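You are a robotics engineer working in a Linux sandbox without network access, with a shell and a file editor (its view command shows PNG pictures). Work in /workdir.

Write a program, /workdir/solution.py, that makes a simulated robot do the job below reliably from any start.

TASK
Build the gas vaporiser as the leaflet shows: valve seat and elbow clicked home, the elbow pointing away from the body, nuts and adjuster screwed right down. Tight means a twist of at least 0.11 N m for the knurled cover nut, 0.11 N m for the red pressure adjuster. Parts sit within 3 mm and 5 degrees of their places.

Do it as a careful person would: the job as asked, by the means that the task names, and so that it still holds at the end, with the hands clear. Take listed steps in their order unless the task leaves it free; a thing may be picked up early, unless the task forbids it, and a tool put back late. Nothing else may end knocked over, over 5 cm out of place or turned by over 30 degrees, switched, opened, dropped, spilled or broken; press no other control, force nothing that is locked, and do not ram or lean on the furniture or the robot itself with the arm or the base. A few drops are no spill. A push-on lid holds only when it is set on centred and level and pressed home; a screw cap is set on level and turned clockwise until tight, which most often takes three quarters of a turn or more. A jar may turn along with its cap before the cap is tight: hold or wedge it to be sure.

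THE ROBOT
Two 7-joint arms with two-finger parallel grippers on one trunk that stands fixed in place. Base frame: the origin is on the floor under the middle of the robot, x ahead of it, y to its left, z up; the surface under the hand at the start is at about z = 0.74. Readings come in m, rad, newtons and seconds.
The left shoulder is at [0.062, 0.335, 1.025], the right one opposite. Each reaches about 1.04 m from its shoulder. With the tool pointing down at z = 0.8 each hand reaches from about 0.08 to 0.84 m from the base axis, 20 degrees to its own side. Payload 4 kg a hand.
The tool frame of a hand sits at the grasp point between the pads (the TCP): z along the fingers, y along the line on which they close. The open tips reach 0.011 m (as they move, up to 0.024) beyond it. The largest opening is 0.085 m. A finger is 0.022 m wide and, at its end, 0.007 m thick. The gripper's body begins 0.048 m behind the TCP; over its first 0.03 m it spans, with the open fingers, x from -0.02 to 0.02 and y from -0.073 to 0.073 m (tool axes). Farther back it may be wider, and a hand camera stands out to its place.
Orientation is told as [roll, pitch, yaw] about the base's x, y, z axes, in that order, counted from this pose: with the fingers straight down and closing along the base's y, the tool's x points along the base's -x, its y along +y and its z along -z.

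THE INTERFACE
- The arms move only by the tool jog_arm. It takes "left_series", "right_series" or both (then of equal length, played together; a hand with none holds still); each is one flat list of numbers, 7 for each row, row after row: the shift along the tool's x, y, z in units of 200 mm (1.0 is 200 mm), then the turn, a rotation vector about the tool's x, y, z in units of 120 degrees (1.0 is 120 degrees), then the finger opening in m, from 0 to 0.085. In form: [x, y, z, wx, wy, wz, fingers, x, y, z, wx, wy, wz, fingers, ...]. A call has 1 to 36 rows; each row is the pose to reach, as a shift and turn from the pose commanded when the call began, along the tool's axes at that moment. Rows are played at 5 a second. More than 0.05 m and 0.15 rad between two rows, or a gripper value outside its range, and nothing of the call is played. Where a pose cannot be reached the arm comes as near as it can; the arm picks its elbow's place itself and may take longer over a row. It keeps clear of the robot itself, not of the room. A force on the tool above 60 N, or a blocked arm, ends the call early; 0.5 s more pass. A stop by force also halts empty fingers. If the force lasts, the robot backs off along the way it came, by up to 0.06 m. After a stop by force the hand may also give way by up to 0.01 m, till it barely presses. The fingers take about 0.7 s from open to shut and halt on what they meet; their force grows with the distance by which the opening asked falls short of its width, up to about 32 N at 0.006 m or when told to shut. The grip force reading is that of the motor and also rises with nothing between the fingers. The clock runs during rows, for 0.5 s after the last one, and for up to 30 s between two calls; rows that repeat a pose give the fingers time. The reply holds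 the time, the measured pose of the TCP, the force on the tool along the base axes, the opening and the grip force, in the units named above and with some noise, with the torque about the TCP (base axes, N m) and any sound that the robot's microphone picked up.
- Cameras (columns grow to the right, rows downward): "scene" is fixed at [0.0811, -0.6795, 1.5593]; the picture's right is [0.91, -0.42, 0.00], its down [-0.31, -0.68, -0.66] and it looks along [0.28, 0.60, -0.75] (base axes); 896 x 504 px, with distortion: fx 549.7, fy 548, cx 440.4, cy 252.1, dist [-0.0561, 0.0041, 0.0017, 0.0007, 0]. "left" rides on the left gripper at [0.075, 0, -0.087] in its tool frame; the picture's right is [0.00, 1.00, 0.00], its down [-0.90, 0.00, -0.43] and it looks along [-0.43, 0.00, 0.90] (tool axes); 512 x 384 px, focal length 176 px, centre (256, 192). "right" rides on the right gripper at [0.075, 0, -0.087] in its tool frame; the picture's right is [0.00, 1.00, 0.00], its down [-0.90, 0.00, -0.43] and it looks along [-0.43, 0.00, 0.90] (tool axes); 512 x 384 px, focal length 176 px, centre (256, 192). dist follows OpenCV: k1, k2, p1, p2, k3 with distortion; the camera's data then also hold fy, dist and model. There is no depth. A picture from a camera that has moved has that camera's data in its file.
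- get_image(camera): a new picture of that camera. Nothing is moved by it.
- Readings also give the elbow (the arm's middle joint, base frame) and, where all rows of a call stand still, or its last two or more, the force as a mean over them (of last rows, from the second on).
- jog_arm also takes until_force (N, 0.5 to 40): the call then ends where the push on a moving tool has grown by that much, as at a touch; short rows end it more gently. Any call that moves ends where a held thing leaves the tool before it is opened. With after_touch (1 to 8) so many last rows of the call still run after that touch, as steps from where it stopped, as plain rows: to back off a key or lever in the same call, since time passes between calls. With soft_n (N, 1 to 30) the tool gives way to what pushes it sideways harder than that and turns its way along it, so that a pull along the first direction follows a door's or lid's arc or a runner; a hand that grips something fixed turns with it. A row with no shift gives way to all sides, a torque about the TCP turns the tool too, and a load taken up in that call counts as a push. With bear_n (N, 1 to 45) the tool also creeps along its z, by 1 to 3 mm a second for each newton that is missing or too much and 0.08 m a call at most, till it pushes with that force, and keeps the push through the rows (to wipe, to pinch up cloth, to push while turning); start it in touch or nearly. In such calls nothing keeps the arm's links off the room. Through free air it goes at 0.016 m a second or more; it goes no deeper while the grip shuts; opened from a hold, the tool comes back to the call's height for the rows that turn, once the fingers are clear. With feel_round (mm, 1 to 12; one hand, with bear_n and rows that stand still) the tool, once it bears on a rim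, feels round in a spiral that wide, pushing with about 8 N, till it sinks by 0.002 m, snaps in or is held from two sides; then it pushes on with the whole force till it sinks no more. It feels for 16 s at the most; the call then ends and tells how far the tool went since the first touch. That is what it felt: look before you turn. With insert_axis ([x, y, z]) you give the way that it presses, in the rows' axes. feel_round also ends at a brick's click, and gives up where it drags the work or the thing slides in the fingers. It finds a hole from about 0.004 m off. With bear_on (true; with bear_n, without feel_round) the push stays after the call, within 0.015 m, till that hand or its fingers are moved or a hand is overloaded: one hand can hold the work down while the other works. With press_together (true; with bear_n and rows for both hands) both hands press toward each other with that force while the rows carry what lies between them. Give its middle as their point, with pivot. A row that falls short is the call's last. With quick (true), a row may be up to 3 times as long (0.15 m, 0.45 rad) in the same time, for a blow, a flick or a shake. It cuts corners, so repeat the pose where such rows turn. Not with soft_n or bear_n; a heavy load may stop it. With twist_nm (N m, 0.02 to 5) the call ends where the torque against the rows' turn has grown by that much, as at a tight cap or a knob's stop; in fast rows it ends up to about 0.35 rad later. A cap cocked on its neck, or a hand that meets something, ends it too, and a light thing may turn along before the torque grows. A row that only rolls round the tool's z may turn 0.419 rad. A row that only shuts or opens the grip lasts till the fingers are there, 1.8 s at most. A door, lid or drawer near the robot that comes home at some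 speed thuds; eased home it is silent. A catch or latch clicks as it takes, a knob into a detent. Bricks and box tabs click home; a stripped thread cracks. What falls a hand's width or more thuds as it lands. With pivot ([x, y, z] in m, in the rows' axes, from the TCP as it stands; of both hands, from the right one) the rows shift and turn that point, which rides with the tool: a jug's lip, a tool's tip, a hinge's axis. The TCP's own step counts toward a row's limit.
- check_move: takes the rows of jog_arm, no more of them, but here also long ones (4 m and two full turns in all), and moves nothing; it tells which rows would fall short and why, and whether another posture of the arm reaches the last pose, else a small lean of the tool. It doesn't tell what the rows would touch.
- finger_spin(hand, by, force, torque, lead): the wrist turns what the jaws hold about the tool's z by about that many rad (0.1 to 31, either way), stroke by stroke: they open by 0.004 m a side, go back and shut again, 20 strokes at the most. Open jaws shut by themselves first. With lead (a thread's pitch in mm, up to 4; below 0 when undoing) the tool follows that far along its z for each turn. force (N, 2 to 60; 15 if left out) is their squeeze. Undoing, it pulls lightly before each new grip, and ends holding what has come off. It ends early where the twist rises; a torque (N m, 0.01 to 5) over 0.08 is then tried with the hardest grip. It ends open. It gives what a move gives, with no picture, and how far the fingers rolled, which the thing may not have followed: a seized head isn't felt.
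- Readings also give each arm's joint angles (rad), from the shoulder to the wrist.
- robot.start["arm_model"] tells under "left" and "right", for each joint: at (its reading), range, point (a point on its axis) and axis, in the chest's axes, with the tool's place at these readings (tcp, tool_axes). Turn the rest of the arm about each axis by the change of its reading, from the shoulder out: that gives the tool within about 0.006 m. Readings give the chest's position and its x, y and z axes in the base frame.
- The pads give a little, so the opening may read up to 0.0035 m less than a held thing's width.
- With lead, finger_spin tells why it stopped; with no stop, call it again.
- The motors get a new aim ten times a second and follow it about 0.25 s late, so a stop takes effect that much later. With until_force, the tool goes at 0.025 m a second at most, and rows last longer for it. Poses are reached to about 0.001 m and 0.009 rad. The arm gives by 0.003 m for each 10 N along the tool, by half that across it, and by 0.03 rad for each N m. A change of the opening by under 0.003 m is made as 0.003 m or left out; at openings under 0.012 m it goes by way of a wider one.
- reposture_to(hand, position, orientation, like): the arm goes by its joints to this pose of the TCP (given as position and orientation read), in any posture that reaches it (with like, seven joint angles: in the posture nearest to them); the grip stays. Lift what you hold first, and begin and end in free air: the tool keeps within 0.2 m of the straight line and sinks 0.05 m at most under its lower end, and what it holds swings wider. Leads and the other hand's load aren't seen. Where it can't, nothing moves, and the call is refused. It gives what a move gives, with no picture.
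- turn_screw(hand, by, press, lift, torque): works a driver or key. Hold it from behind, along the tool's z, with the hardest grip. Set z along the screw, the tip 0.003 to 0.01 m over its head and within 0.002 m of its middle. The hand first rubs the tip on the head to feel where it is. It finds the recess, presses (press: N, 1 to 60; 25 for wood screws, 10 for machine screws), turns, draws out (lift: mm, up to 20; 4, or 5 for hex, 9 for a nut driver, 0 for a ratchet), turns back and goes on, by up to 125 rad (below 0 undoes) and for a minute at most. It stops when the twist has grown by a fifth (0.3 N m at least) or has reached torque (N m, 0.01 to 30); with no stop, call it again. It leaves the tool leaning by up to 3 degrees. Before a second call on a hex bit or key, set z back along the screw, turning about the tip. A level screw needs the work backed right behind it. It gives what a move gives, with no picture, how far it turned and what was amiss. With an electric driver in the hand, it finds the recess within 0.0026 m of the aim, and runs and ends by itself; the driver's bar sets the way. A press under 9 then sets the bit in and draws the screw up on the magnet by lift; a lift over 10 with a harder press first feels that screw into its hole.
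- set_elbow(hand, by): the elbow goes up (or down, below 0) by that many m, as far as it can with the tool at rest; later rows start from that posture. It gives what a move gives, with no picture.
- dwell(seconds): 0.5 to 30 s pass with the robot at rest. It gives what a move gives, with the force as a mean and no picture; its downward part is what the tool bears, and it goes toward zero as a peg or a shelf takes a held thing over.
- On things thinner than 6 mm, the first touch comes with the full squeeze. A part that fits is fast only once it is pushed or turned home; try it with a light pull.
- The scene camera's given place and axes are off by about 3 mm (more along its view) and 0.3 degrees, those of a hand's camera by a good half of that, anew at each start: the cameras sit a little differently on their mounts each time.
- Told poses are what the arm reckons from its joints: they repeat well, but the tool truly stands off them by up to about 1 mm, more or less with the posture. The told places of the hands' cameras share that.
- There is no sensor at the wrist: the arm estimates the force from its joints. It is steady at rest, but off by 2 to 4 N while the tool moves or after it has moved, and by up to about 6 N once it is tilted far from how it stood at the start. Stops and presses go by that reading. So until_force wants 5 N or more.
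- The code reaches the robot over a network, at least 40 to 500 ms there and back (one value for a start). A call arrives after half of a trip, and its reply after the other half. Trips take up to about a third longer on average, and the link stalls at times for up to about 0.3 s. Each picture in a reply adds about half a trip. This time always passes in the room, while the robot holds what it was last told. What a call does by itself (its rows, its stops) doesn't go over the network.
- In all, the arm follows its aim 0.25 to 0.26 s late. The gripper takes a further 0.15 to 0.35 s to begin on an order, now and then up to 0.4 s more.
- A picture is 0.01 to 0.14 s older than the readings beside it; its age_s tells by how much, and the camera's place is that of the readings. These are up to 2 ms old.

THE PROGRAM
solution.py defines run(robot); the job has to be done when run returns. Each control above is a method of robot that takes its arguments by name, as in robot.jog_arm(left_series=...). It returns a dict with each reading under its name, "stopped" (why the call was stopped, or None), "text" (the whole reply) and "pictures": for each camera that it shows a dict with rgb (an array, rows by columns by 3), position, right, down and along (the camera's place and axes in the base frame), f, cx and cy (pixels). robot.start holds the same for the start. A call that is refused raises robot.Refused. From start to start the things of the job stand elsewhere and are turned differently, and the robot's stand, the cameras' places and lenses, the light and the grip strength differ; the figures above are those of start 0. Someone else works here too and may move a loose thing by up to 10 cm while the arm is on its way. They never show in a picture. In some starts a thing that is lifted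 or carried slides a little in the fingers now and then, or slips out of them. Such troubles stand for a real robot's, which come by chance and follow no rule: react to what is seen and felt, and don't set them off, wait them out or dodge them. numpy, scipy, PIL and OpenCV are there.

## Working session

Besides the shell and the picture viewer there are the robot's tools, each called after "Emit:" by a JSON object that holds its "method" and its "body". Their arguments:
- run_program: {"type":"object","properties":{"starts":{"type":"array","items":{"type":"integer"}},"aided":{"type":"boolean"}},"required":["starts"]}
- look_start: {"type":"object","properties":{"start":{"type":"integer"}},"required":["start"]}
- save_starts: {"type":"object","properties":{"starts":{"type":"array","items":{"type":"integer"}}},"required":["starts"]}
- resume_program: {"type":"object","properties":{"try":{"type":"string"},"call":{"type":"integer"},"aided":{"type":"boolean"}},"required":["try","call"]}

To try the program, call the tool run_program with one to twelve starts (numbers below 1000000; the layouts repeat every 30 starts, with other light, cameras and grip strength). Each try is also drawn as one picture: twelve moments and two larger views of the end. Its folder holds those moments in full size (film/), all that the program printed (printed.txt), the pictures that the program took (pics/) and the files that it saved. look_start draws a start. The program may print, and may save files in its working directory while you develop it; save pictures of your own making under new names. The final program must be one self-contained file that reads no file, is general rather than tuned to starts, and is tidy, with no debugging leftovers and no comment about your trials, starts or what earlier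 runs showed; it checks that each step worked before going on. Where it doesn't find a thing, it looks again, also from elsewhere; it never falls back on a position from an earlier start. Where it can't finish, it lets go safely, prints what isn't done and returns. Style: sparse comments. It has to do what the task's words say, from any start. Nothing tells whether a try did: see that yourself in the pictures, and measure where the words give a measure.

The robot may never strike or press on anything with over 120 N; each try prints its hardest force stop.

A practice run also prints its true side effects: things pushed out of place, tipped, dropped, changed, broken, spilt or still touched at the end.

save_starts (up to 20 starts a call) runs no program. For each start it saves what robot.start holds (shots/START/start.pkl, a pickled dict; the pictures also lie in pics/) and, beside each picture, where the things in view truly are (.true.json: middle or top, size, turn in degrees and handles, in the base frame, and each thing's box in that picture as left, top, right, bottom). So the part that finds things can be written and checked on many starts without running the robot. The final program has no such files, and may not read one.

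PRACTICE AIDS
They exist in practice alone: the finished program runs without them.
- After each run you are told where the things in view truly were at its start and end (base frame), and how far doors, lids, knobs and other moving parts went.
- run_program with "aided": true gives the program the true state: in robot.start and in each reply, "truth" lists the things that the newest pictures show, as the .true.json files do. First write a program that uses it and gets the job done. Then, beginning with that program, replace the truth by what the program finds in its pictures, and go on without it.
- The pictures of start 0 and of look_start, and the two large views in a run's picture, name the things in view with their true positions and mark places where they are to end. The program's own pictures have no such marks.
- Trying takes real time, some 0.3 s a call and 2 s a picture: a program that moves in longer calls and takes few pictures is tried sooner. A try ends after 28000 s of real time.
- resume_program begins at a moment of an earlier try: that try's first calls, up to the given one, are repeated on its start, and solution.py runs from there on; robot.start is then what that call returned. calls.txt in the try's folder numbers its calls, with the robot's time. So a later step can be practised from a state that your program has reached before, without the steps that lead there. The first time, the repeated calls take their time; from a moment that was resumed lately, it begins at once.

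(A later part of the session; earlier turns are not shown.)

View /workdir/v/a.png

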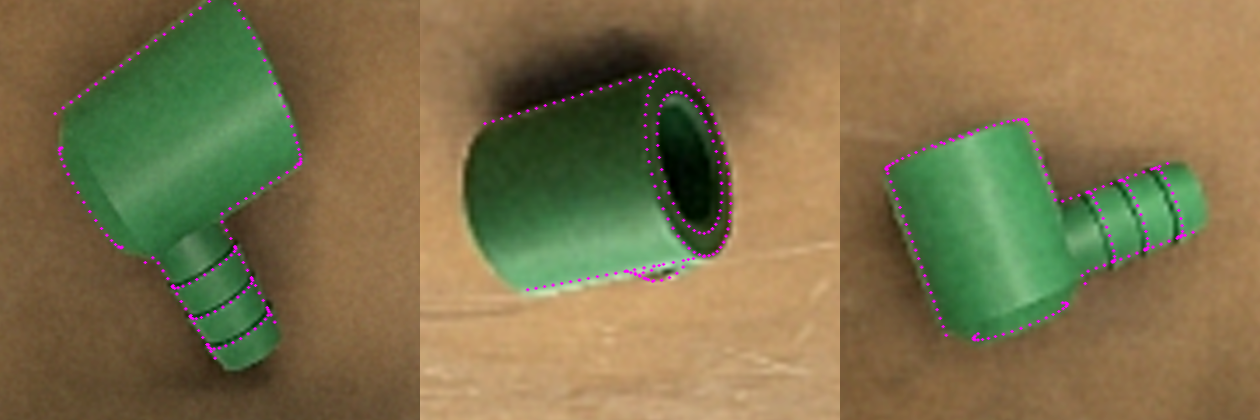

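```bash
cd /workdir && ls && ls src dev runs && cat src/a_core.py src/b_view.py
```

```text
dev
pics
runs
shots
solution.py
src
start0
v
dev:
base.py
e1.py
e2.py
e3.py
e4.py
e5.py
e6.py
e7.py
geo.py
job0.py
off.py
p.sh
t1.py
t2.py
t3.py
vw.py

runs:
002_start1
003_start3
004_start3
005_start3
006_start3
007_start3
008_start3
009_start3
010_start1

src:
a_core.py
b_view.py
c_parts.py
d_arm.py
"""Builds the gas vaporiser in the order of its leaflet."""
import cv2
import numpy as np
from scipy import ndimage
from scipy.spatial.transform import Rotation

MM = 1e-3
TABLE = 0.74
EX, EY, EZ = np.eye(3)
TOOL_DOWN = np.diag([-1.0, 1.0, -1.0])
CAMERA_AT = np.array([0.075, 0.0, -0.087])
rad = np.radians
norm = np.linalg.norm


class Failed(Exception):
    pass


def rot(v):
    return cv2.Rodrigues(np.asarray(v, float))[0]


def rotvec(R):
    return Rotation.from_matrix(R).as_rotvec()


def rz(a):
    return rot([0.0, 0.0, a])


def wrap(a):
    return (a + np.pi) % (2 * np.pi) - np.pi


def unit(v):
    return v / norm(v)


def heading(v):
    return np.arctan2(v[1], v[0])


def flat(a):
    return np.array([np.cos(a), np.sin(a), 0.0])


def at_height(p, z):
    return np.array([p[0], p[1], z])


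def down(yaw, pitch=0.0):
    return rz(yaw) @ rot([0.0, -pitch, 0.0]) @ TOOL_DOWN


def yaw_of(R):
    return heading(R[:, 1]) - np.pi / 2


def tip_reach(width):
    """How far the finger tips stand beyond the TCP at this opening."""
    return np.sqrt(0.0575 ** 2 - (width / 2 - 0.0055) ** 2) - 0.0334


class Pose:
    def __init__(self, p, R=None):
        self.p = np.array(p, float)
        self.R = np.eye(3) if R is None else np.array(R, float)

    def __matmul__(self, other):
        if isinstance(other, Pose):
            return Pose(self.p + self.R @ other.p, self.R @ other.R)
        return np.asarray(other, float) @ self.R.T + self.p

    def inv(self):
        return Pose(-self.R.T @ self.p, self.R.T)

    def shifted(self, d):
        return Pose(self.p + d, self.R)

    @property
    def yaw(self):
        return heading(self.R[:, 0])


# ---------------------------------------------------------------- pictures and model fitting

class View:
    """A hand camera's picture, with the tool's pose and opening at that moment."""

    def __init__(self, picture, tool, width, mount):
        self.rgb = picture['rgb']
        self.f = picture['f']
        self.centre = np.array([picture['cx'], picture['cy']]) - 0.5
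        axes = np.array([picture['right'], picture['down'], picture['along']]).T
        self.told = Pose(picture['position'], Rotation.from_matrix(axes).as_matrix())
        self.tool, self.width, self.mount = tool, width, mount
        self.image = cv2.GaussianBlur(self.rgb.astype(np.float32), (0, 0), 0.6)
        self.level = float(np.median(self.image[:200].mean(2)))
        self.held = None

    @property
    def camera(self):
        return self.told @ Pose(self.mount[:3], rot(self.mount[3:]))

    def project(self, P):
        q = self.camera.inv() @ P
        return q[..., :2] / np.maximum(q[..., 2:], 1e-3) * self.f + self.centre

    def sample(self, uv, image=None, mode=cv2.INTER_LINEAR):
        uv = np.asarray(uv, np.float32)
        image = self.image if image is None else image
        if uv.ndim == 2:
            return self.sample(uv[None], image, mode)[0]
        return cv2.remap(image, uv[..., 0], uv[..., 1], mode, borderMode=cv2.BORDER_REPLICATE)

    def sees(self, P):
        """Which points lie in the picture and are not behind the gripper or what it holds."""
        uv = self.project(P)
        ok = np.all((uv > 4) & (uv < np.array(self.rgb.shape[1::-1]) - 5), axis=-1)
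        ray = self.tool.inv() @ P - CAMERA_AT
        tip, half = tip_reach(self.width), self.width / 2
        for x in (0.013, 0.0, -0.012):
            t = (x - CAMERA_AT[0]) / np.minimum(ray[..., 0], -1e-6)
            y, rise = np.abs(t * ray[..., 1]), tip + 0.002 - (CAMERA_AT[2] + t * ray[..., 2])
            finger = (y > half - 0.001) & (y < half + 0.011 + 1.1 * rise)
            ok &= ~((t < 1) & (rise > 0) & (finger | (rise > tip + 0.03)))
        if self.held is not None:
            centre, radius, z0, z1 = self.held
            for z in np.linspace(z0, z1, 5):
                t = (z - CAMERA_AT[2]) / np.maximum(ray[..., 2], 1e-6)
                ok &= norm(CAMERA_AT[:2] + t[..., None] * ray[..., :2] - centre, axis=-1) > radius
        return ok

    def outline(self, shape, pose):
        """Visible edge points of a posed shape: in the room, in the picture, and their normals."""
        P, T = shape(pose.inv() @ self.camera.p)
        P, T = pose @ P, T @ pose.R.T
        ok = self.sees(P)
        P, T = P[ok], T[ok]
        uv = self.project(P)
        t = self.project(P + 1e-4 * T) - uv
        return P, uv, np.c_[t[:, 1], -t[:, 0]] / np.maximum(norm(t, axis=1), 1e-9)[:, None]

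    def edges(self, uv, n, reach):
        """Offset along each normal to the likeliest edge, and that edge's contrast."""
        t = np.arange(-reach - 1, reach + 1.01, 0.5)
        profile = self.sample(uv[:, None] + n[:, None] * t[:, None], mode=cv2.INTER_CUBIC)
        g = norm(profile[:, 2:] - profile[:, :-2], axis=2) / self.level
        peaks = (g[:, 1:-1] >= g[:, 2:]) & (g[:, 1:-1] > g[:, :-2])
        score = peaks * np.sqrt(g[:, 1:-1]) * np.exp(-0.5 * (t[2:-2] / reach) ** 2)
        i, k = score.argmax(1) + 1, np.arange(len(uv))
        a, b, c = g[k, i - 1], g[k, i], g[k, i + 1]
        return t[i + 1] + 0.25 * (a - c) / np.minimum(a - 2 * b + c, -1e-6), b * (score.max(1) > 0)

    def edge_score(self, uv, n):
        """Mean contrast across the given edge points (last but one axis), less that along them."""
        def step(d):
            return norm(self.sample(uv + 0.8 * d) - self.sample(uv - 0.8 * d), axis=-1) / self.level
        across, along = step(n), step(n[..., ::-1] * [1, -1])
        return (np.tanh(across / 0.25) - np.tanh(along / 0.25)).mean(-1)


def fit(views, shape, pose, sigma, reaches=(3, 3, 2, 1.5, 1.5), mount_sigma=None):
    """Moves a pose till the shape's edges lie on those of the pictures.

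    sigma holds the prior spread of the shift and the turn along the pose's own axes (0: fixed).
    With mount_sigma the camera's place on the hand is refined too.
    Returns the pose and the share of edge points that found an edge."""
    spread = np.r_[sigma, np.zeros(6) if mount_sigma is None else mount_sigma]
    free = spread > 0
    start, moved, share = pose, np.zeros(12), 0.0
    moved[6:] = views[0].mount
    for reach in reaches:
        rows, offsets, strong = [], [], []
        for view in views:
            P, uv, n = view.outline(shape, pose)
            if len(P) < 4:
                continue
            offset, contrast = view.edges(uv, n, reach)
            camera = view.camera
            q = camera.inv() @ P
            gq = np.c_[n, -(n * q[:, :2]).sum(1) / q[:, 2]] * view.f / q[:, 2:]
            g = gq @ camera.R.T @ start.R
            rows.append(np.c_[g, np.cross((P - pose.p) @ start.R, g), -gq, -np.cross(q, gq)])
            offsets.append(offset)
            strong.append(np.clip(contrast / 0.04 - 1, 0, 1))
        if not rows:
            return pose, 0.0
        J, r, strong = np.vstack(rows)[:, free], np.concatenate(offsets), np.concatenate(strong)
        prior = (0.6 / spread[free]) ** 2
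        step = np.zeros(free.sum())
        for scale in reach * np.array([1, 0.5, 0.3, 0.25, 0.25]):
            w = strong / (1 + ((r - J @ step) / scale) ** 2)
            step = np.linalg.solve(J.T @ (J * w[:, None]) + np.diag(prior), J.T @ (w * r) - prior * moved[free])
        moved[free] += step
        pose = start @ Pose(moved[:3], rot(moved[3:6]))
        views[0].mount[:] = moved[6:]
        share = float(np.mean((strong > 0.5) & (np.abs(r - J @ step) < 0.75)))
    return pose, share


def search(view, shape, pose, radius, turns=(0.0,)):
    """The best match of the shape among level shifts within the radius and the given turns."""
    pitch = 0.8 * norm(pose.p - view.camera.p) / view.f
    k = np.arange(-int(radius / pitch), int(radius / pitch) + 1) * pitch
    shifts = np.array([(x, y, 0) for x in k for y in k if np.hypot(x, y) <= radius])
    best, best_score = pose, -1.0
    for turn in turns:
        turned = Pose(pose.p, rz(turn) @ pose.R)
        P, uv, n = view.outline(shape, turned)
        if len(P) < 8:
            continue
        scores = view.edge_score(view.project(P + shifts[:, None]), n)
        if scores.max() > best_score:
            best, best_score = turned.shifted(shifts[scores.argmax()]), float(scores.max())
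    return best, best_score


# Edge pieces, in mm; a shape is a function from the eye's place to points and tangents.

def ring(x, y, z, r, a0=0.0, a1=2 * np.pi, gap=2.0):
    n = max(6, int(r * (a1 - a0) / gap))
    a = a0 + (np.arange(n) + 0.5) / n * (a1 - a0)
    return np.c_[x + r * np.cos(a), y + r * np.sin(a), np.full(n, z)], np.c_[-np.sin(a), np.cos(a), 0 * a]


def line(a, b, gap=2.0):
    a, b = np.array(a, float), np.array(b, float)
    n = max(2, int(norm(b - a) / gap))
    return a + (np.arange(n)[:, None] + 0.5) / n * (b - a), np.tile(unit(b - a), (n, 1))


def wall(eye, x, y, z0, z1, r, foot=True):
    """The outline of an upright cylinder below its top: both flanks and the near foot."""
    d = eye[:2] / MM - (x, y)
    if norm(d) < r + 15:
        return []
    a, half = heading(d), np.arccos(r / norm(d))
    ends = [np.array([x, y, 0]) + r * flat(a + s * half) for s in (-1, 1)]
    return [line(e + z0 * EZ, e + z1 * EZ) for e in ends] + [ring(x, y, z0, r, a - half, a + half)] * foot


def join(pieces):
    return np.vstack([p for p, _ in pieces]) * MM, np.vstack([t for _, t in pieces])


class Solid:
    """A shape made of round rods (end, end, radius), with further circles (middle, axis, radius) on it."""

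    def __init__(self, rods, circles=(), gap=1.5):
        self.rods = [(np.array(a, float), np.array(b, float), r) for a, b, r in rods]
        self.gap = gap
        self.circles = [self.circle(np.array(c, float), np.array(axis, float), r) for c, axis, r in circles]

    def circle(self, middle, axis, r):
        u = unit(np.cross(axis, EY))
        frame = np.array([u, np.cross(axis, u), axis])
        P, T = ring(0, 0, 0, r, gap=min(self.gap, r / 4))
        return P @ frame + middle, T @ frame

    def hits(self, P, eye, shrink=0.0):
        """Which lines from the points to the eye pass through the solid."""
        ray, hit = eye - P, np.zeros(len(P), bool)
        for a, b, r in self.rods:
            axis = unit(b - a)
            along, rate = (P - a) @ axis, ray @ axis + 1e-9
            ends = np.sort([(shrink - along) / rate, (norm(b - a) - shrink - along) / rate], axis=0)
            o, d = P - a - along[:, None] * axis, ray - rate[:, None] * axis
            dd = (d * d).sum(1) + 1e-9
            mid = -(o * d).sum(1) / dd
            half = mid ** 2 - ((o * o).sum(1) - (r - shrink) ** 2) / dd
            root = np.sqrt(np.maximum(half, 0))
            hit |= (half > 0) & (np.minimum(mid + root, ends[1]) > np.maximum(np.maximum(mid - root, ends[0]), 0))
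        return hit

    def __call__(self, eye):
        eye, pieces = eye / MM, list(self.circles)
        for a, b, r in self.rods:
            axis = unit(b - a)
            d = eye - a - (eye - a) @ axis * axis
            if norm(d) > r + 15:
                c = r / norm(d)
                for side in (-1, 1):
                    e = r * (c * unit(d) + side * np.sqrt(1 - c * c) * np.cross(axis, unit(d)))
                    pieces.append(line(a + e, b + e, self.gap))
        P, T = join(pieces)
        seen = ~self.hits(P / MM, eye, 0.3)
        return P[seen], T[seen]
```

```bash
cd /workdir && cat src/c_parts.py src/d_arm.py
```

```text
# ---------------------------------------------------------------- the parts (mm; origin under the middle)

STUDS = [46 * np.array(s) for s in ((1, 1), (-1, 1), (-1, -1), (1, -1))]
FILTER_AT, SEAT_AT, PIVOT_AT, SPIGOT_AT = (14, 28), (-26, 0), (4, 0), (82, 0)
RIM, LEDGE, SOCKET, STUD_TOP, LUG, SPIGOT_TOP = 44, 39, 17, 57, 24, 38


def seen_past(eye, pieces, z, r, inside):
    """Keeps the points whose line of sight crosses height z inside (or outside) radius r."""
    kept = []
    for P, T in pieces:
        t = np.clip((z - P[:, 2:]) / (eye[2] / MM - P[:, 2:]), 0, 1)
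        ok = (norm((P + t * (eye / MM - P))[:, :2], axis=1) < r) == inside
        kept.append((P[ok], T[ok]))
    return kept


def body_shape(stage):
    """Edges of the body while it is 'empty', 'open' or 'covered'."""
    def shape(eye):
        x = SPIGOT_AT[0]
        outlet = [ring(x, 0, SPIGOT_TOP, 5), ring(x, 0, SPIGOT_TOP, 7.2), ring(x, 0, LUG, 14, -1.6, 1.6)]
        outlet += [line((62, y, LUG - 1), (78, y, LUG - 1)) for y in (-13, 13)]
        pieces = seen_past(eye, outlet, RIM + 8 * (stage == 'covered'), 59, False)
        if stage == 'covered':
            return join(pieces + cover_plate(eye, RIM))
        pieces += [ring(0, 0, RIM, 58, heading(s) + 0.16, heading(s) + 1.41, 3) for s in STUDS]
        pieces += [ring(*s, RIM, 9, heading(s) - 2, heading(s) + 2) for s in STUDS]
        if stage == 'empty':
            inner = [ring(0, 0, LEDGE, 46, gap=3)]
            inner += seen_past(eye, [ring(*FILTER_AT, SOCKET, 12), ring(*SEAT_AT, SOCKET, 10.8)], LEDGE, 45, True)
            pieces += seen_past(eye, inner, RIM, 52, True)
        return join(pieces)
    return shape


def cover_plate(eye, z):
    plate = [ring(0, 0, z + 8.3, 57.5, heading(s) + 0.17, heading(s) + 1.4, 3) for s in STUDS]
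    plate += [ring(*s, z + 8.3, 9.1, heading(s) - 2, heading(s) + 2) for s in STUDS]
    return seen_past(eye, seen_past(eye, plate, z + 49, 23, False), z + 28, 23, False)


def cover_shape(eye):
    holes = seen_past(eye, [ring(*s, 8.3, 3.05) for s in STUDS], 49, 23, False)
    return join(cover_plate(eye, 0) + holes + [ring(0, 0, 49, 7.5)])


def filter_shape(eye):
    return join([ring(0, 0, 23, 7.9, gap=1.5)] + wall(eye, 0, 0, 0, 23, 7.7))


def seat_shape(eye):
    return join([ring(0, 0, 15.6, 7.6, gap=1.5), ring(0, 0, 16, 2.15, gap=0.7)] + wall(eye, 0, 0, 7, 15, 7.9))


def spring_shape(eye):
    return join([ring(0, 0, 28, 12.9)] + wall(eye, 0, 0, 1.5, 27, 12.8))


def nylon_shape(eye):
    return join([ring(0, 0, 13.2, 13.5)] + wall(eye, 0, 0, 6, 13, 13.4))


def nut_shape(eye):
    return join([ring(0, 0, 12.8, 9.7), ring(0, 0, 13, 2.95, gap=0.7)] + wall(eye, 0, 0, 3.3, 12.5, 9.9))


def adjuster_shape(eye):
    return join([ring(0, 0, 21.3, 12.8)] + wall(eye, 0, 0, 9, 21, 12.9))


def diaphragm_shape(eye):
    return join([ring(0, 0, 2, 52, gap=3), ring(0, 0, 3.3, 29.9, gap=3)])


def rocker_shape(eye):
    corners = [(-27.5, -5.9, 10), (27.5, -5.9, 10), (27.5, 5.9, 10), (-27.5, 5.9, 10)]
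    pieces = [line(corners[i - 1], corners[i], 1.5) for i in range(4)]
    return join(pieces + [ring(-20.6, 0, 10, 4.35, gap=0.8)])


class Kind:
    """A sort of part: its edges, and where the fingers take it (width, height of their tips)."""

    def __init__(self, name, shape, radius, height, width, tips, turns=None):
        self.name, self.shape, self.turns = name, shape, turns
        self.radius, self.height, self.width, self.tips = (v * MM for v in (radius, height, width, tips))


FILTER = Kind('filter', filter_shape, 8, 23, 16, 14)
SEAT = Kind('valve seat', seat_shape, 8, 16, 16, 9)
ROCKER = Kind('rocker', rocker_shape, 28, 11, 12, 2.5, turns=360)
DIAPHRAGM = Kind('diaphragm', diaphragm_shape, 52, 17, 17, 6)
SPRING = Kind('spring', spring_shape, 13, 30, 26, 14)
NYLON = Kind('spring seat', nylon_shape, 13.5, 14, 27, 7)
COVER = Kind('cover', cover_shape, 75, 49, 44, 30, turns=90)
NUT = Kind('nut', nut_shape, 10, 13, 20, 4)
ADJUSTER = Kind('adjuster', adjuster_shape, 13, 22, 26, 11.5)


# ---------------------------------------------------------------- one arm

class Arm:
    def __init__(self, job, name):
        self.job, self.robot, self.name = job, job.robot, name
        self.side = 1 if name == 'left' else -1
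        start = job.reading
        model = start['arm_model'][name]
        self.shoulder = (Pose(start['chest position'], np.transpose(start['chest axes']))) @ model['point'][1]
        self.aim = self.tool
        self.opening = min(0.085, self.width)
        self.mount = np.zeros(6)
        self.calibrated = False

    def read(self, what):
        return np.array(self.job.reading[f'{self.name}_{what}'])

    @property
    def tool(self):
        return Pose(self.read('position'), Rotation.from_euler('xyz', self.read('orientation')).as_matrix() @ TOOL_DOWN)

    @property
    def width(self):
        return float(self.read('width'))

    @property
    def force(self):
        return self.read('contact_force')

    def bearing(self, p):
        return heading(np.asarray(p)[:2] - self.shoulder[:2])

    def wound(self, yaw, p):
        """The yaw, counted within the single turn that the wrist can make at this place."""
        return self.bearing(p) + (yaw - self.bearing(p)) % (2 * np.pi)

    def stretch(self, pose):
        return norm(pose.p - 0.3095 * pose.R[:, 2] - self.shoulder)

    def reaches(self, pose, spare=rad(28)):
        wrist = pose.p - 0.3095 * pose.R[:, 2]
        return 0.25 < self.stretch(pose) < 0.715 and abs(wrap(yaw_of(pose.R) - self.bearing(wrist))) > spare

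    def look(self):
        picture = self.robot.get_image(camera=self.name)['pictures'][self.name]
        return View(picture, self.tool, self.width, self.mount)

    def play(self, poses, opening=None, **options):
        """Plays poses as rows; returns why the call stopped, if it did."""
        self.opening = self.opening if opening is None else float(np.clip(opening, 0, 0.085))
        base, series = self.aim.inv(), []
        for pose in poses:
            row = base @ pose
            series += [*(row.p / 0.2), *(rotvec(row.R) / rad(120)), self.opening]
        self.job.reading = self.robot.jog_arm(**{self.name + '_series': [float(v) for v in series]}, **options)
        stopped = self.job.reading['stopped']
        self.aim = self.tool if stopped or 'bear_n' in options else poses[-1]
        return stopped

    def steps(self, a, b, step=0.04, turn=0.13):
        """Poses from a to b; the yaw goes the way round that the wrist allows."""
        yaws = [self.wound(yaw_of(x.R), x.p - 0.3095 * x.R[:, 2]) for x in (a, b)]
        if abs(wrap(yaws[1] - yaws[0])) < 0.3:
            yaws[1] = yaws[0] + wrap(yaws[1] - yaws[0])
        lean = rz(-yaws[0]) @ a.R
        change = rotvec(rz(-yaws[1]) @ b.R @ lean.T)
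        n = int(max(norm(b.p - a.p) / step, np.hypot(yaws[1] - yaws[0], norm(change)) / turn)) + 1
        return [Pose(a.p + k * (b.p - a.p), rz(yaws[0] + k * (yaws[1] - yaws[0])) @ rot(k * change) @ lean)
                for k in np.arange(1, n + 1) / n]

    def move(self, *targets, opening=None, step=0.04, **options):
        poses, last = [], self.aim
        for target in targets:
            poses += self.steps(last, target, step)
            last = target
        while poses:
            turned = [norm(rotvec(self.aim.R.T @ pose.R)) > 2.9 for pose in poses[:36]]
            n = turned.index(True) if any(turned) else len(turned)
            stopped = self.play(poses[:n], opening, **options)
            if stopped:
                return stopped
            poses = poses[n:]
        return None

    def resync(self):
        """In free air the commanded pose is the measured one, give or take the joints' friction."""
        shift, turn = self.tool.p - self.aim.p, rotvec(self.tool.R @ self.aim.R.T)
        far = norm(shift) > 0.002 or norm(turn) > 0.014
        share = 1.0 if far else 0.3
        self.aim = Pose(self.aim.p + share * shift, rot(share * turn) @ self.aim.R)
        return far

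    def go(self, *targets, **options):
        """A move through free air that has to arrive."""
        for _ in range(3):
            stopped = self.move(*targets, **options)
            if stopped:
                raise Failed(f'the {self.name} arm was stopped: {stopped}')
            if not self.resync():
                return
            targets = targets[-1:]
        if norm(self.tool.p - targets[-1].p) > 0.005:
            raise Failed(f'the {self.name} arm does not reach its pose')

    def grip(self, opening):
        self.play([self.aim], opening)

    def settle(self, goal, point, tolerance=0.00025):
        """Comes down to a pose till a point of the tool is sideways exactly where it would be there."""
        want, aim = goal @ point, goal
        for attempt in range(5):
            above = aim.shifted(0.004 * EZ)
            if self.move(above, above, aim):
                raise Failed(f'the {self.name} arm was stopped on its way down')
            error = want - self.tool @ point
            if norm(error[:2]) < tolerance * (1 + 0.25 * attempt):
                break
            aim = aim.shifted(error * (0.9 if attempt == 0 else 0.6))

    def rest(self):
        self.job.reading = self.robot.dwell(seconds=0.5)
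        return self.force

    def upright(self, pose):
        """Goes to a pose with the elbow up."""
        wrist = pose.p - 0.3095 * pose.R[:, 2]
        bearing = self.bearing(wrist)
        roll = self.side * (np.pi - (yaw_of(pose.R) - bearing) % (2 * np.pi))
        like = [-self.side * bearing, 0.5, 0.0, 1.7, 0.0, 0.95, roll]
        angles = Rotation.from_matrix(pose.R @ TOOL_DOWN).as_euler('xyz')
        self.job.reading = self.robot.reposture_to(hand=self.name, position=pose.p.tolist(),
                                                   orientation=angles.tolist(), like=[float(v) for v in like])
        self.aim = pose
        self.resync()
```

```bash
cd /workdir && cat dev/job0.py && echo ------- && cat dev/e5.py && echo ------ && cat dev/e7.py && echo ----- && cat dev/off.py && cat dev/p.sh
```

```text
def show(a, tag=''):
    L=a.job.reading; h=a.name
    print(tag, L['time'], L[h+'_position'], L[h+'_orientation'], 'F', L[h+'_contact_force'], 'T', L[h+'_ft_torque'], 'w', L[h+'_width'], L[h+'_grip_force'], 'q', np.round(L[h+'_joint angles'],2).tolist(), '|', ' / '.join(l for l in L['text'].split('\n') if not l.startswith(('left','right','time','chest'))))
import pickle, json
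def keep(v,name):
    pickle.dump(dict(pic=dict(rgb=v.rgb,f=v.f,cx=256.,cy=192.,position=v.told.p,right=v.told.R[:,0],down=v.told.R[:,1],along=v.told.R[:,2]),pose={'h':(v.tool.p,v.tool.R)},w={'h':v.width},mount=v.mount.copy()),open(name+'.pkl','wb'))
    return v
NAMES={'filter':'bronze filter thimble','valve seat':'brass valve seat','rocker':'valve rocker','diaphragm':'orange bossed diaphragm','spring':'blue main spring','spring seat':'nylon spring seat','cover':'black tower cover','nut':'knurled cover nut','adjuster':'red pressure adjuster','elbow':'green outlet elbow','body':'vaporiser body'}
class Job:
    def __init__(s,robot):
        s.robot=robot; s.reading=robot.start
        s.left,s.right=Arm(s,'left'),Arm(s,'right'); s.stage='empty'; s.top=0.06; s.truth={}
        s.note(robot.start['truth'])
    def note(s,T):
        d={}
        for t in T: d.setdefault(t['name'],[]).append(t)
        s.truth.update(d)
    def tell(s,name):
        T=s.robot.get_image(camera='left')['truth']+s.robot.get_image(camera='right')['truth'] if False else s.reading.get('truth',[])
        for t in T:
            if t['name'] in (NAMES[name],NAMES['body']): print('   truth',t['name'],t['centre'],t['yaw'],t['tilt'],t['foot_top_z'],'in body',((s.body.inv()@np.array(t['centre']))/MM).round(1))
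    def travel(s,a,pose,below=0.025,**kw):
        z=TABLE+s.top+0.012+below
        a.go(Pose(at_height(a.aim.p,max(z,a.aim.p[2])),a.aim.R),Pose(at_height(pose.p,max(z,pose.p[2])),pose.R),pose,**kw)
    def calibrate(s,a):
        views=[]
        for yaw in (90,180,270)[::a.side]:
            p=s.body.p+[0,0,s.top+0.035]
            y=rad(yaw)+a.bearing(p)
            s.travel(a,Pose(p,down(y)),opening=0.085); views.append(keep(a.look(),f'cal_{a.name}{yaw}'))
        sh=body_shape(s.stage)
        b,sc=search(views[0],sh,s.body,0.008,rad([-4,-2,0,2,4]))
        s.body,share=fit(views,sh,b,[5e-3,5e-3,0,0,0,0.1],(4,4,3,3,2,2,1.5,1.5),[2e-3]*3+[rad(0.2)]*3)
        print('cal',a.name,s.body.p,np.degrees(s.body.yaw),sc,share,(a.mount[:3]/MM).round(2),np.degrees(a.mount[3:]).round(2))
    def pick(s,a,kind,offset=0.0,rel=None,i=0):
        for att in range(3):
            s.note(s.reading['truth']); t=s.truth[NAMES[kind.name]][i]
            part=Pose(at_height(t['centre'],TABLE),rz(rad(t['yaw'])))
            yaw=a.side*rad(90)
            cam=part.p+[0,0,s.top+0.12]; R=down(yaw)
            s.travel(a,Pose(cam-R@CAMERA_AT,R),opening=kind.width+0.016)
            v=keep(a.look(),kind.name+'_top')
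            part,sc=search(v,kind.shape,part,0.004)
            part,share=fit([v],kind.shape,part,[3e-3,3e-3,0,0,0,0.1 if kind.turns else 0])
            print(kind.name,'seen',part.p.round(4),t['centre'],round(sc,2),round(share,2))
            if kind.turns:
                c=[part.yaw+k*rad(180 if kind is ROCKER else 90)+(0 if kind is ROCKER else 0) for k in range(4)]
                yaw=min(c,key=lambda y:abs(wrap(y-yaw)))
            R=down(yaw)
            p=part.p+[0,0,kind.tips+tip_reach(kind.width)]+(part.R@[offset,0,0] if kind is ROCKER else R@[-offset,0,0])
            s.travel(a,Pose(p+[0,0,kind.height-kind.tips+0.008],R))
            st=a.move(Pose(p,R),until_force=8); show(a,' down')
            a.grip(0); show(a,' grip')
            if abs(a.width-kind.width)<0.003: break
            a.grip(kind.width+0.016); s.travel(a,a.aim.shifted([0,0,0.1])); s.reading['truth']=s.robot.get_image(camera=a.name)['truth']
        held=a.tool.inv()@part
        held.p[1]=0
        a.go(a.aim.shifted([0,0,0.02]))
        v=keep(a.look(),kind.name+'_held')
        h2,share=fit([v],kind.shape,a.tool@held,[4e-4,4e-4,4e-4,0,0,0.02 if kind.turns else 0]); h2=a.tool.inv()@h2
        print(' held',(held.p/MM).round(2),(h2.p/MM).round(2),round(share,2))
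        return h2
    def hover(s,a,kind,held,at,z,yaw,clear=0.012):
        R=down(yaw)
        goal=lambda:Pose(s.body@(np.r_[at,z]*MM)-R@held.p,R)
        s.travel(a,goal().shifted([0,0,s.top+clear-z*MM]),below=held.p[2])
        v=keep(a.look(),kind.name+'_hover')
        h2,share=fit([v],kind.shape,a.tool@held,[4e-4,4e-4,4e-4,0,0,0.02 if kind.turns else 0]); h2=a.tool.inv()@h2
        v.held=(held.p[:2],kind.radius+0.002,held.p[2]-kind.height,held.p[2])
        b,sh2=fit([v],body_shape(s.stage),s.body,[1e-3,1e-3,1e-3,0,0,0.01])
        print(' hover held',(h2.p/MM).round(2),round(share,2),'body',((b.p-s.body.p)/MM).round(2),round(np.degrees(b.yaw-s.body.yaw),2),round(sh2,2))
        s.body=Pose(at_height(b.p,TABLE),b.R)
        return goal()
    def foot(s,a,held): return ((s.body.inv()@(a.tool@held.p))/MM).round(2)
    def lower(s,a,held,goal,depth,force=7):
        a.settle(goal,held.p); print(' settled',s.foot(a,held)); f0=a.force
        st=a.move(a.aim.shifted([0,0,-depth]),step=0.001,until_force=force); show(a,' lowered'); print('  foot',s.foot(a,held),'dF',(a.rest()-f0).round(1))
    def release(s,a,kind,by=0.005):
        a.grip(a.width+by); show(a,' open')
        a.go(a.aim.shifted([0,0,0.045])); keep(a.look(),kind.name+'_done'); s.tell(kind.name)
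    def pickyaw(s,a,base,period):
        c=[base+k*period for k in range(4)]
        return max(c,key=lambda y:abs(wrap(y-a.bearing(s.body.p)))-0.5*abs(wrap(y-yaw_of(a.aim.R))))
-------

def show(a, tag=''):
    L=a.job.reading; h=a.name
    print(tag, L['time'], L[h+'_position'], L[h+'_orientation'], 'F', L[h+'_contact_force'], 'T', L[h+'_ft_torque'], 'w', L[h+'_width'], L[h+'_grip_force'], 'q', np.round(L[h+'_joint angles'],2).tolist(), '|', ' / '.join(l for l in L['text'].split('\n') if not l.startswith(('left','right','time','chest'))))
import pickle
def keep(v,name):
    pickle.dump(dict(pic=dict(rgb=v.rgb,f=v.f,cx=256.,cy=192.,position=v.told.p,right=v.told.R[:,0],down=v.told.R[:,1],along=v.told.R[:,2]),pose={'h':(v.tool.p,v.tool.R)},w={'h':v.width},mount=v.mount.copy()),open(name+'.pkl','wb'))
    return v
NAMES={'filter':'bronze filter thimble','valve seat':'brass valve seat','rocker':'valve rocker','diaphragm':'orange bossed diaphragm','spring':'blue main spring','spring seat':'nylon spring seat','cover':'black tower cover','nut':'knurled cover nut','adjuster':'red pressure adjuster','elbow':'green outlet elbow','body':'vaporiser body'}
class Job:
    def __init__(s,robot):
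        s.robot=robot; s.reading=robot.start
        s.left,s.right=Arm(s,'left'),Arm(s,'right'); s.stage='empty'; s.top=0.06; s.truth={}
        s.note(robot.start['truth'])
    def note(s,T):
        d={}
        for t in T: d.setdefault(t['name'],[]).append(t)
        s.truth.update(d)
    def tell(s,name):
        T=s.robot.get_image(camera='left')['truth']+s.robot.get_image(camera='right')['truth'] if False else s.reading.get('truth',[])
        for t in T:
            if t['name'] in (NAMES[name],NAMES['body']): print('   truth',t['name'],t['centre'],t['yaw'],t['tilt'],t['foot_top_z'],'in body',((s.body.inv()@np.array(t['centre']))/MM).round(1))
    def travel(s,a,pose,below=0.025,**kw):
        z=TABLE+s.top+0.012+below
        a.go(Pose(at_height(a.aim.p,max(z,a.aim.p[2])),a.aim.R),Pose(at_height(pose.p,max(z,pose.p[2])),pose.R),pose,**kw)
    def calibrate(s,a):
        views=[]
        for yaw in (90,180,270)[::a.side]:
            p=s.body.p+[0,0,s.top+0.035]
            y=rad(yaw)+a.bearing(p)
            s.travel(a,Pose(p,down(y)),opening=0.085); views.append(keep(a.look(),f'cal_{a.name}{yaw}'))
        sh=body_shape(s.stage)
        b,sc=search(views[0],sh,s.body,0.008,rad([-4,-2,0,2,4]))
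        s.body,share=fit(views,sh,b,[5e-3,5e-3,0,0,0,0.1],(4,4,3,3,2,2,1.5,1.5),[2e-3]*3+[rad(0.2)]*3)
        print('cal',a.name,s.body.p,np.degrees(s.body.yaw),sc,share,(a.mount[:3]/MM).round(2),np.degrees(a.mount[3:]).round(2))
    def pick(s,a,kind,offset=0.0,rel=None,i=0):
        for att in range(3):
            s.note(s.reading['truth']); t=s.truth[NAMES[kind.name]][i]
            part=Pose(at_height(t['centre'],TABLE),rz(rad(t['yaw'])))
            yaw=a.side*rad(90)
            cam=part.p+[0,0,s.top+0.12]; R=down(yaw)
            s.travel(a,Pose(cam-R@CAMERA_AT,R),opening=kind.width+0.016)
            v=keep(a.look(),kind.name+'_top')
            part,sc=search(v,kind.shape,part,0.004)
            part,share=fit([v],kind.shape,part,[3e-3,3e-3,0,0,0,0.1 if kind.turns else 0])
            print(kind.name,'seen',part.p.round(4),t['centre'],round(sc,2),round(share,2))
            if kind.turns:
                c=[part.yaw+k*rad(180 if kind is ROCKER else 90)+(0 if kind is ROCKER else 0) for k in range(4)]
                yaw=min(c,key=lambda y:abs(wrap(y-yaw)))
            R=down(yaw)
            p=part.p+[0,0,kind.tips+tip_reach(kind.width)]+(part.R@[offset,0,0] if kind is ROCKER else R@[-offset,0,0])
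            s.travel(a,Pose(p+[0,0,kind.height-kind.tips+0.008],R))
            st=a.move(Pose(p,R),until_force=8); show(a,' down')
            a.grip(0); show(a,' grip')
            if abs(a.width-kind.width)<0.003: break
            a.grip(kind.width+0.016); s.travel(a,a.aim.shifted([0,0,0.1])); s.reading['truth']=s.robot.get_image(camera=a.name)['truth']
        held=a.tool.inv()@part
        held.p[1]=0
        a.go(a.aim.shifted([0,0,0.02]))
        v=keep(a.look(),kind.name+'_held')
        h2,share=fit([v],kind.shape,a.tool@held,[4e-4,4e-4,4e-4,0,0,0.02 if kind.turns else 0]); h2=a.tool.inv()@h2
        print(' held',(held.p/MM).round(2),(h2.p/MM).round(2),round(share,2))
        return h2
    def hover(s,a,kind,held,at,z,yaw,clear=0.012):
        R=down(yaw)
        goal=lambda:Pose(s.body@(np.r_[at,z]*MM)-R@held.p,R)
        s.travel(a,goal().shifted([0,0,s.top+clear-z*MM]),below=held.p[2])
        v=keep(a.look(),kind.name+'_hover')
        h2,share=fit([v],kind.shape,a.tool@held,[4e-4,4e-4,4e-4,0,0,0.02 if kind.turns else 0]); h2=a.tool.inv()@h2
        v.held=(held.p[:2],kind.radius+0.002,held.p[2]-kind.height,held.p[2])
        b,sh2=fit([v],body_shape(s.stage),s.body,[1e-3,1e-3,1e-3,0,0,0.01])
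        print(' hover held',(h2.p/MM).round(2),round(share,2),'body',((b.p-s.body.p)/MM).round(2),round(np.degrees(b.yaw-s.body.yaw),2),round(sh2,2))
        s.body=Pose(at_height(b.p,TABLE),b.R)
        return goal()
    def foot(s,a,held): return ((s.body.inv()@(a.tool@held.p))/MM).round(2)
    def lower(s,a,held,goal,depth,force=7):
        a.settle(goal,held.p); print(' settled',s.foot(a,held)); f0=a.force
        st=a.move(a.aim.shifted([0,0,-depth]),step=0.001,until_force=force); show(a,' lowered'); print('  foot',s.foot(a,held),'dF',(a.rest()-f0).round(1))
    def release(s,a,kind,by=0.005):
        a.grip(a.width+by); show(a,' open')
        a.go(a.aim.shifted([0,0,0.045])); keep(a.look(),kind.name+'_done'); s.tell(kind.name)
    def pickyaw(s,a,base,period):
        c=[base+k*period for k in range(4)]
        return max(c,key=lambda y:abs(wrap(y-a.bearing(s.body.p)))-0.5*abs(wrap(y-yaw_of(a.aim.R))))
def run(robot):
    s=Job(robot); L,R=s.left,s.right
    R.upright(Pose([0.35,-0.45,1.0],down(rad(-90)))); show(R)
    L.upright(Pose([0.4,0.2,1.0],down(rad(90)))); show(L)
    t=s.truth['vaporiser body'][0]; Z=rz(rad(t['yaw']))
    s.body=Pose(at_height(t['centre'],TABLE)-Z@[0.003,0.0115,0],Z)
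    s.calibrate(L)
    a=L
    radial=s.body.yaw+heading(FILTER_AT)
    yaw=s.pickyaw(a,radial,np.pi); sg=np.sign(np.cos(yaw-radial))
    held=s.pick(a,FILTER,-0.004*sg)
    s.lower(a,held,s.hover(a,FILTER,held,FILTER_AT,SOCKET+2,yaw),0.016); s.release(a,FILTER,0.004)
    held=s.pick(a,SEAT)
    s.lower(a,held,s.hover(a,SEAT,held,SEAT_AT,SOCKET+2,s.pickyaw(a,s.body.yaw,np.pi)),0.012)
    a.play([a.aim]*10,bear_n=25); show(a,' bear'); print('  foot',s.foot(a,held))
    a.play([a.aim]*10,bear_n=2); show(a,' unload'); print('  foot',s.foot(a,held))
    s.release(a,SEAT)
    held=s.pick(a,ROCKER,-0.0135)
    yaw=s.body.yaw-(Pose([0,0,0],down(0))@held).yaw
    s.lower(a,held,s.hover(a,ROCKER,held,(PIVOT_AT[0]-8.7,0),37,yaw),0.015); s.release(a,ROCKER)
    held=s.pick(a,DIAPHRAGM)
    s.lower(a,held,s.hover(a,DIAPHRAGM,held,(0,0),RIM+2,yaw_of(a.aim.R)),0.012); s.release(a,DIAPHRAGM)
    s.stage='open'
    held=s.pick(a,SPRING)
    s.lower(a,held,s.hover(a,SPRING,held,(0,0),LEDGE+19,yaw_of(a.aim.R)),0.02); s.release(a,SPRING)
    s.top=0.075
    held=s.pick(a,NYLON)
    s.lower(a,held,s.hover(a,NYLON,held,(0,0),LEDGE+36,yaw_of(a.aim.R)),0.012); s.release(a,NYLON)
    s.top=0.083
    s.travel(L,Pose([0.35,0.40,0.95],down(rad(90))))
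    a=R; s.calibrate(a)
    held=s.pick(a,COVER)
    yaw=s.pickyaw(a,s.body.yaw-(Pose([0,0,0],down(0))@held).yaw,np.pi/2)
    s.lower(a,held,s.hover(a,COVER,held,(0,0),STUD_TOP+2,yaw),0.02); s.release(a,COVER,0.01)
    pickle.dump(dict(body=(s.body.p,s.body.R),mounts=(L.mount,R.mount)),open('state.pkl','wb'))
------
def run(robot):
    s=Job(robot); L,R=s.left,s.right
    L.upright(Pose([0.35,0.45,1.0],down(rad(90))))
    R.upright(Pose([0.4,-0.2,1.0],down(rad(-90))))
    t=s.truth['vaporiser body'][0]; Z=rz(rad(t['yaw']))
    s.body=Pose(at_height(t['centre'],TABLE)-Z@[0.003,0.0115,0],Z)
    a=R; s.calibrate(a)
    held=s.pick(a,COVER)
    yaw=s.pickyaw(a,s.body.yaw-(Pose([0,0,0],down(0))@held).yaw,np.pi/2)
    s.lower(a,held,s.hover(a,COVER,held,(0,0),STUD_TOP+2,yaw),0.02); s.release(a,COVER,0.01)
    s.stage='covered'; s.top=0.092
    s.note=lambda T:None
    def near(p):
        for t in s.reading['truth']:
            if 'body' in t['name'] or 'cover' in t['name'] and 'nut' not in t['name'] or norm(np.array(t['centre'][:2])-p[:2])<0.015: print('   truth',t['name'],t['centre'],t['yaw'],t['tilt'],t['foot_top_z'],end='')
        print()
    held=s.pick(a,NUT,i=0)
    y=a.bearing(s.body.p)+rad(290)
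    s.lower(a,held,s.hover(a,NUT,held,STUDS[3],STUD_TOP+2,y),0.012); near(a.tool.p)
    for k in range(2):
        g=a.aim
        a.play([Pose(g.p,g.R@rz(0.2*(i+1))) for i in range(8)],bear_n=6,twist_nm=0.15); show(a,' turn'); print('  foot',s.foot(a,held)); near(a.tool.p)
    for k in range(4):
        s.reading=robot.finger_spin(hand='right',by=6.28,force=20,torque=0.16,lead=1.0); show(a,' spin'); print('  foot',s.foot(a,held)); near(a.tool.p)
    a.aim=a.tool; a.opening=a.width
    a.go(a.aim.shifted([0,0,0.05])); keep(a.look(),'nut0')
    held=s.pick(a,NUT,i=1)
    s.lower(a,held,s.hover(a,NUT,held,STUDS[2],STUD_TOP+2,y),0.012); near(a.tool.p)
    for k in range(3):
        s.reading=robot.finger_spin(hand='right',by=12,force=20,torque=0.16,lead=2.0); show(a,' spin'); print('  foot',s.foot(a,held)); near(a.tool.p)
    a.aim=a.tool; a.opening=a.width
    a.go(a.aim.shifted([0,0,0.05])); keep(a.look(),'nut1')
    held=s.pick(a,ADJUSTER)
    s.lower(a,held,s.hover(a,ADJUSTER,held,(0,0),93,y),0.012); near(a.tool.p)
    for k in range(4):
        s.reading=robot.finger_spin(hand='right',by=6.28,force=20,torque=0.16,lead=1.5); show(a,' spin'); print('  foot',s.foot(a,held)); near(a.tool.p)
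    a.aim=a.tool; a.opening=a.width
    a.go(a.aim.shifted([0,0,0.05])); keep(a.look(),'adj')
-----
import sys,glob,pickle,json,re
sys.path.insert(0,'/workdir/dev')
for f in sorted(glob.glob('/workdir/src/[a-y]_*.py')): exec(open(f).read(),globals())
def pk(f,h,mount=None):
    d=pickle.load(open(f,'rb'))
    return View(d['pic'],Pose(*d['pose'][h]),d.get('w',{h:0.085})[h],np.zeros(6) if mount is None else mount)
def draw(view,shape,pose,r=50,size=400,gain=1.2,centre=None):
    s=size/2/r; u,v=view.project(pose.p if centre is None else centre)
    M=np.array([[s,0,-(u-r)*s],[0,s,-(v-r)*s]])
    im=np.clip(cv2.warpAffine(view.rgb[:,:,::-1],M,(size,size),flags=cv2.INTER_CUBIC)*gain,0,255).astype(np.uint8)
    if shape:
        for q in (view.outline(shape,pose)[1]-[u-r,v-r])*s: cv2.circle(im,tuple(np.round(q*16).astype(int)),16,(255,0,255),-1,cv2.LINE_AA,4)
    return im
def grid(ims,n):
    ims=list(ims)
    while len(ims)%n: ims.append(np.zeros_like(ims[0]))
    return np.vstack([np.hstack(ims[i:i+n]) for i in range(0,len(ims),n)])
def tune(views,make,G,pose,sigma,ks=(3,2,2,1.5,1.5),fixed=()):
    from scipy.optimize import least_squares
    K=[k for k in G if k not in fixed]; x=np.array([G[k] for k in K],float); x0=x.copy()
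    poses=pose if isinstance(pose,list) else [pose]*len(views)
    y=np.zeros(6); sg=np.array(sigma,float)
    def sh(x): return make({**G,**dict(zip(K,x))})
    for k in ks:
        obs=[]
        for v,p0 in zip(views,poses):
            p=p0@Pose(y[:3]*sg[:3],rot(y[3:]*sg[3:])); eye=p.inv()@v.camera.p
            P0,T=sh(x)(eye); P=p@P0; ok=v.sees(P); uv=v.project(P); t=v.project(P+1e-4*T@p.R.T)-uv; n=np.c_[t[:,1],-t[:,0]]/norm(t,axis=1)[:,None]
            off,c=v.edges(uv,n,k); ok&=c>0.05
            Jx=[]
            for i in range(len(x)):
                for e in (1e-3,-1e-3):
                    P1=sh(x+e*np.eye(len(x))[i])(eye)[0]
                    if len(P1)==len(P0): break
                Jx.append((P1-P0)/e)
            obs.append((v,p0,P0[ok],np.array(Jx)[:,ok],(uv+n*off[:,None])[ok],n[ok]))
        def res(z):
            return np.concatenate([((v.project(p0@Pose(z[:3]*sg[:3],rot(z[3:6]*sg[3:]))@(P0+np.tensordot(z[6:]-x,J,1)))-q)*n).sum(1) for v,p0,P0,J,q,n in obs]+[z[:6]*0.3,(z[6:]-x0)*0.2])
        r=least_squares(res,np.r_[y,x],loss='cauchy',f_scale=k/4); y,x=r.x[:6],r.x[6:]
    print({k:round(float(a),2) for k,a in zip(K,x)},'res',np.median(abs(r.fun)).round(2),(y*sg*1e3).round(1))
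    return sh(x),[p0@Pose(y[:3]*sg[:3],rot(y[3:]*sg[3:])) for p0 in poses]
def pv(f):
    d=pickle.load(open(f,'rb'))
    return View(d['pic'],Pose(*d['pose']['h']),d['w']['h'],d['mount'])
#!/bin/bash
sed -E 's/ q \[[^]]*\]//; s/stopped in row ([0-9]+) \((left|right) hand\): the force on the tool changed.*/force@\1/' /workdir/runs/$1*/printed.txt
```

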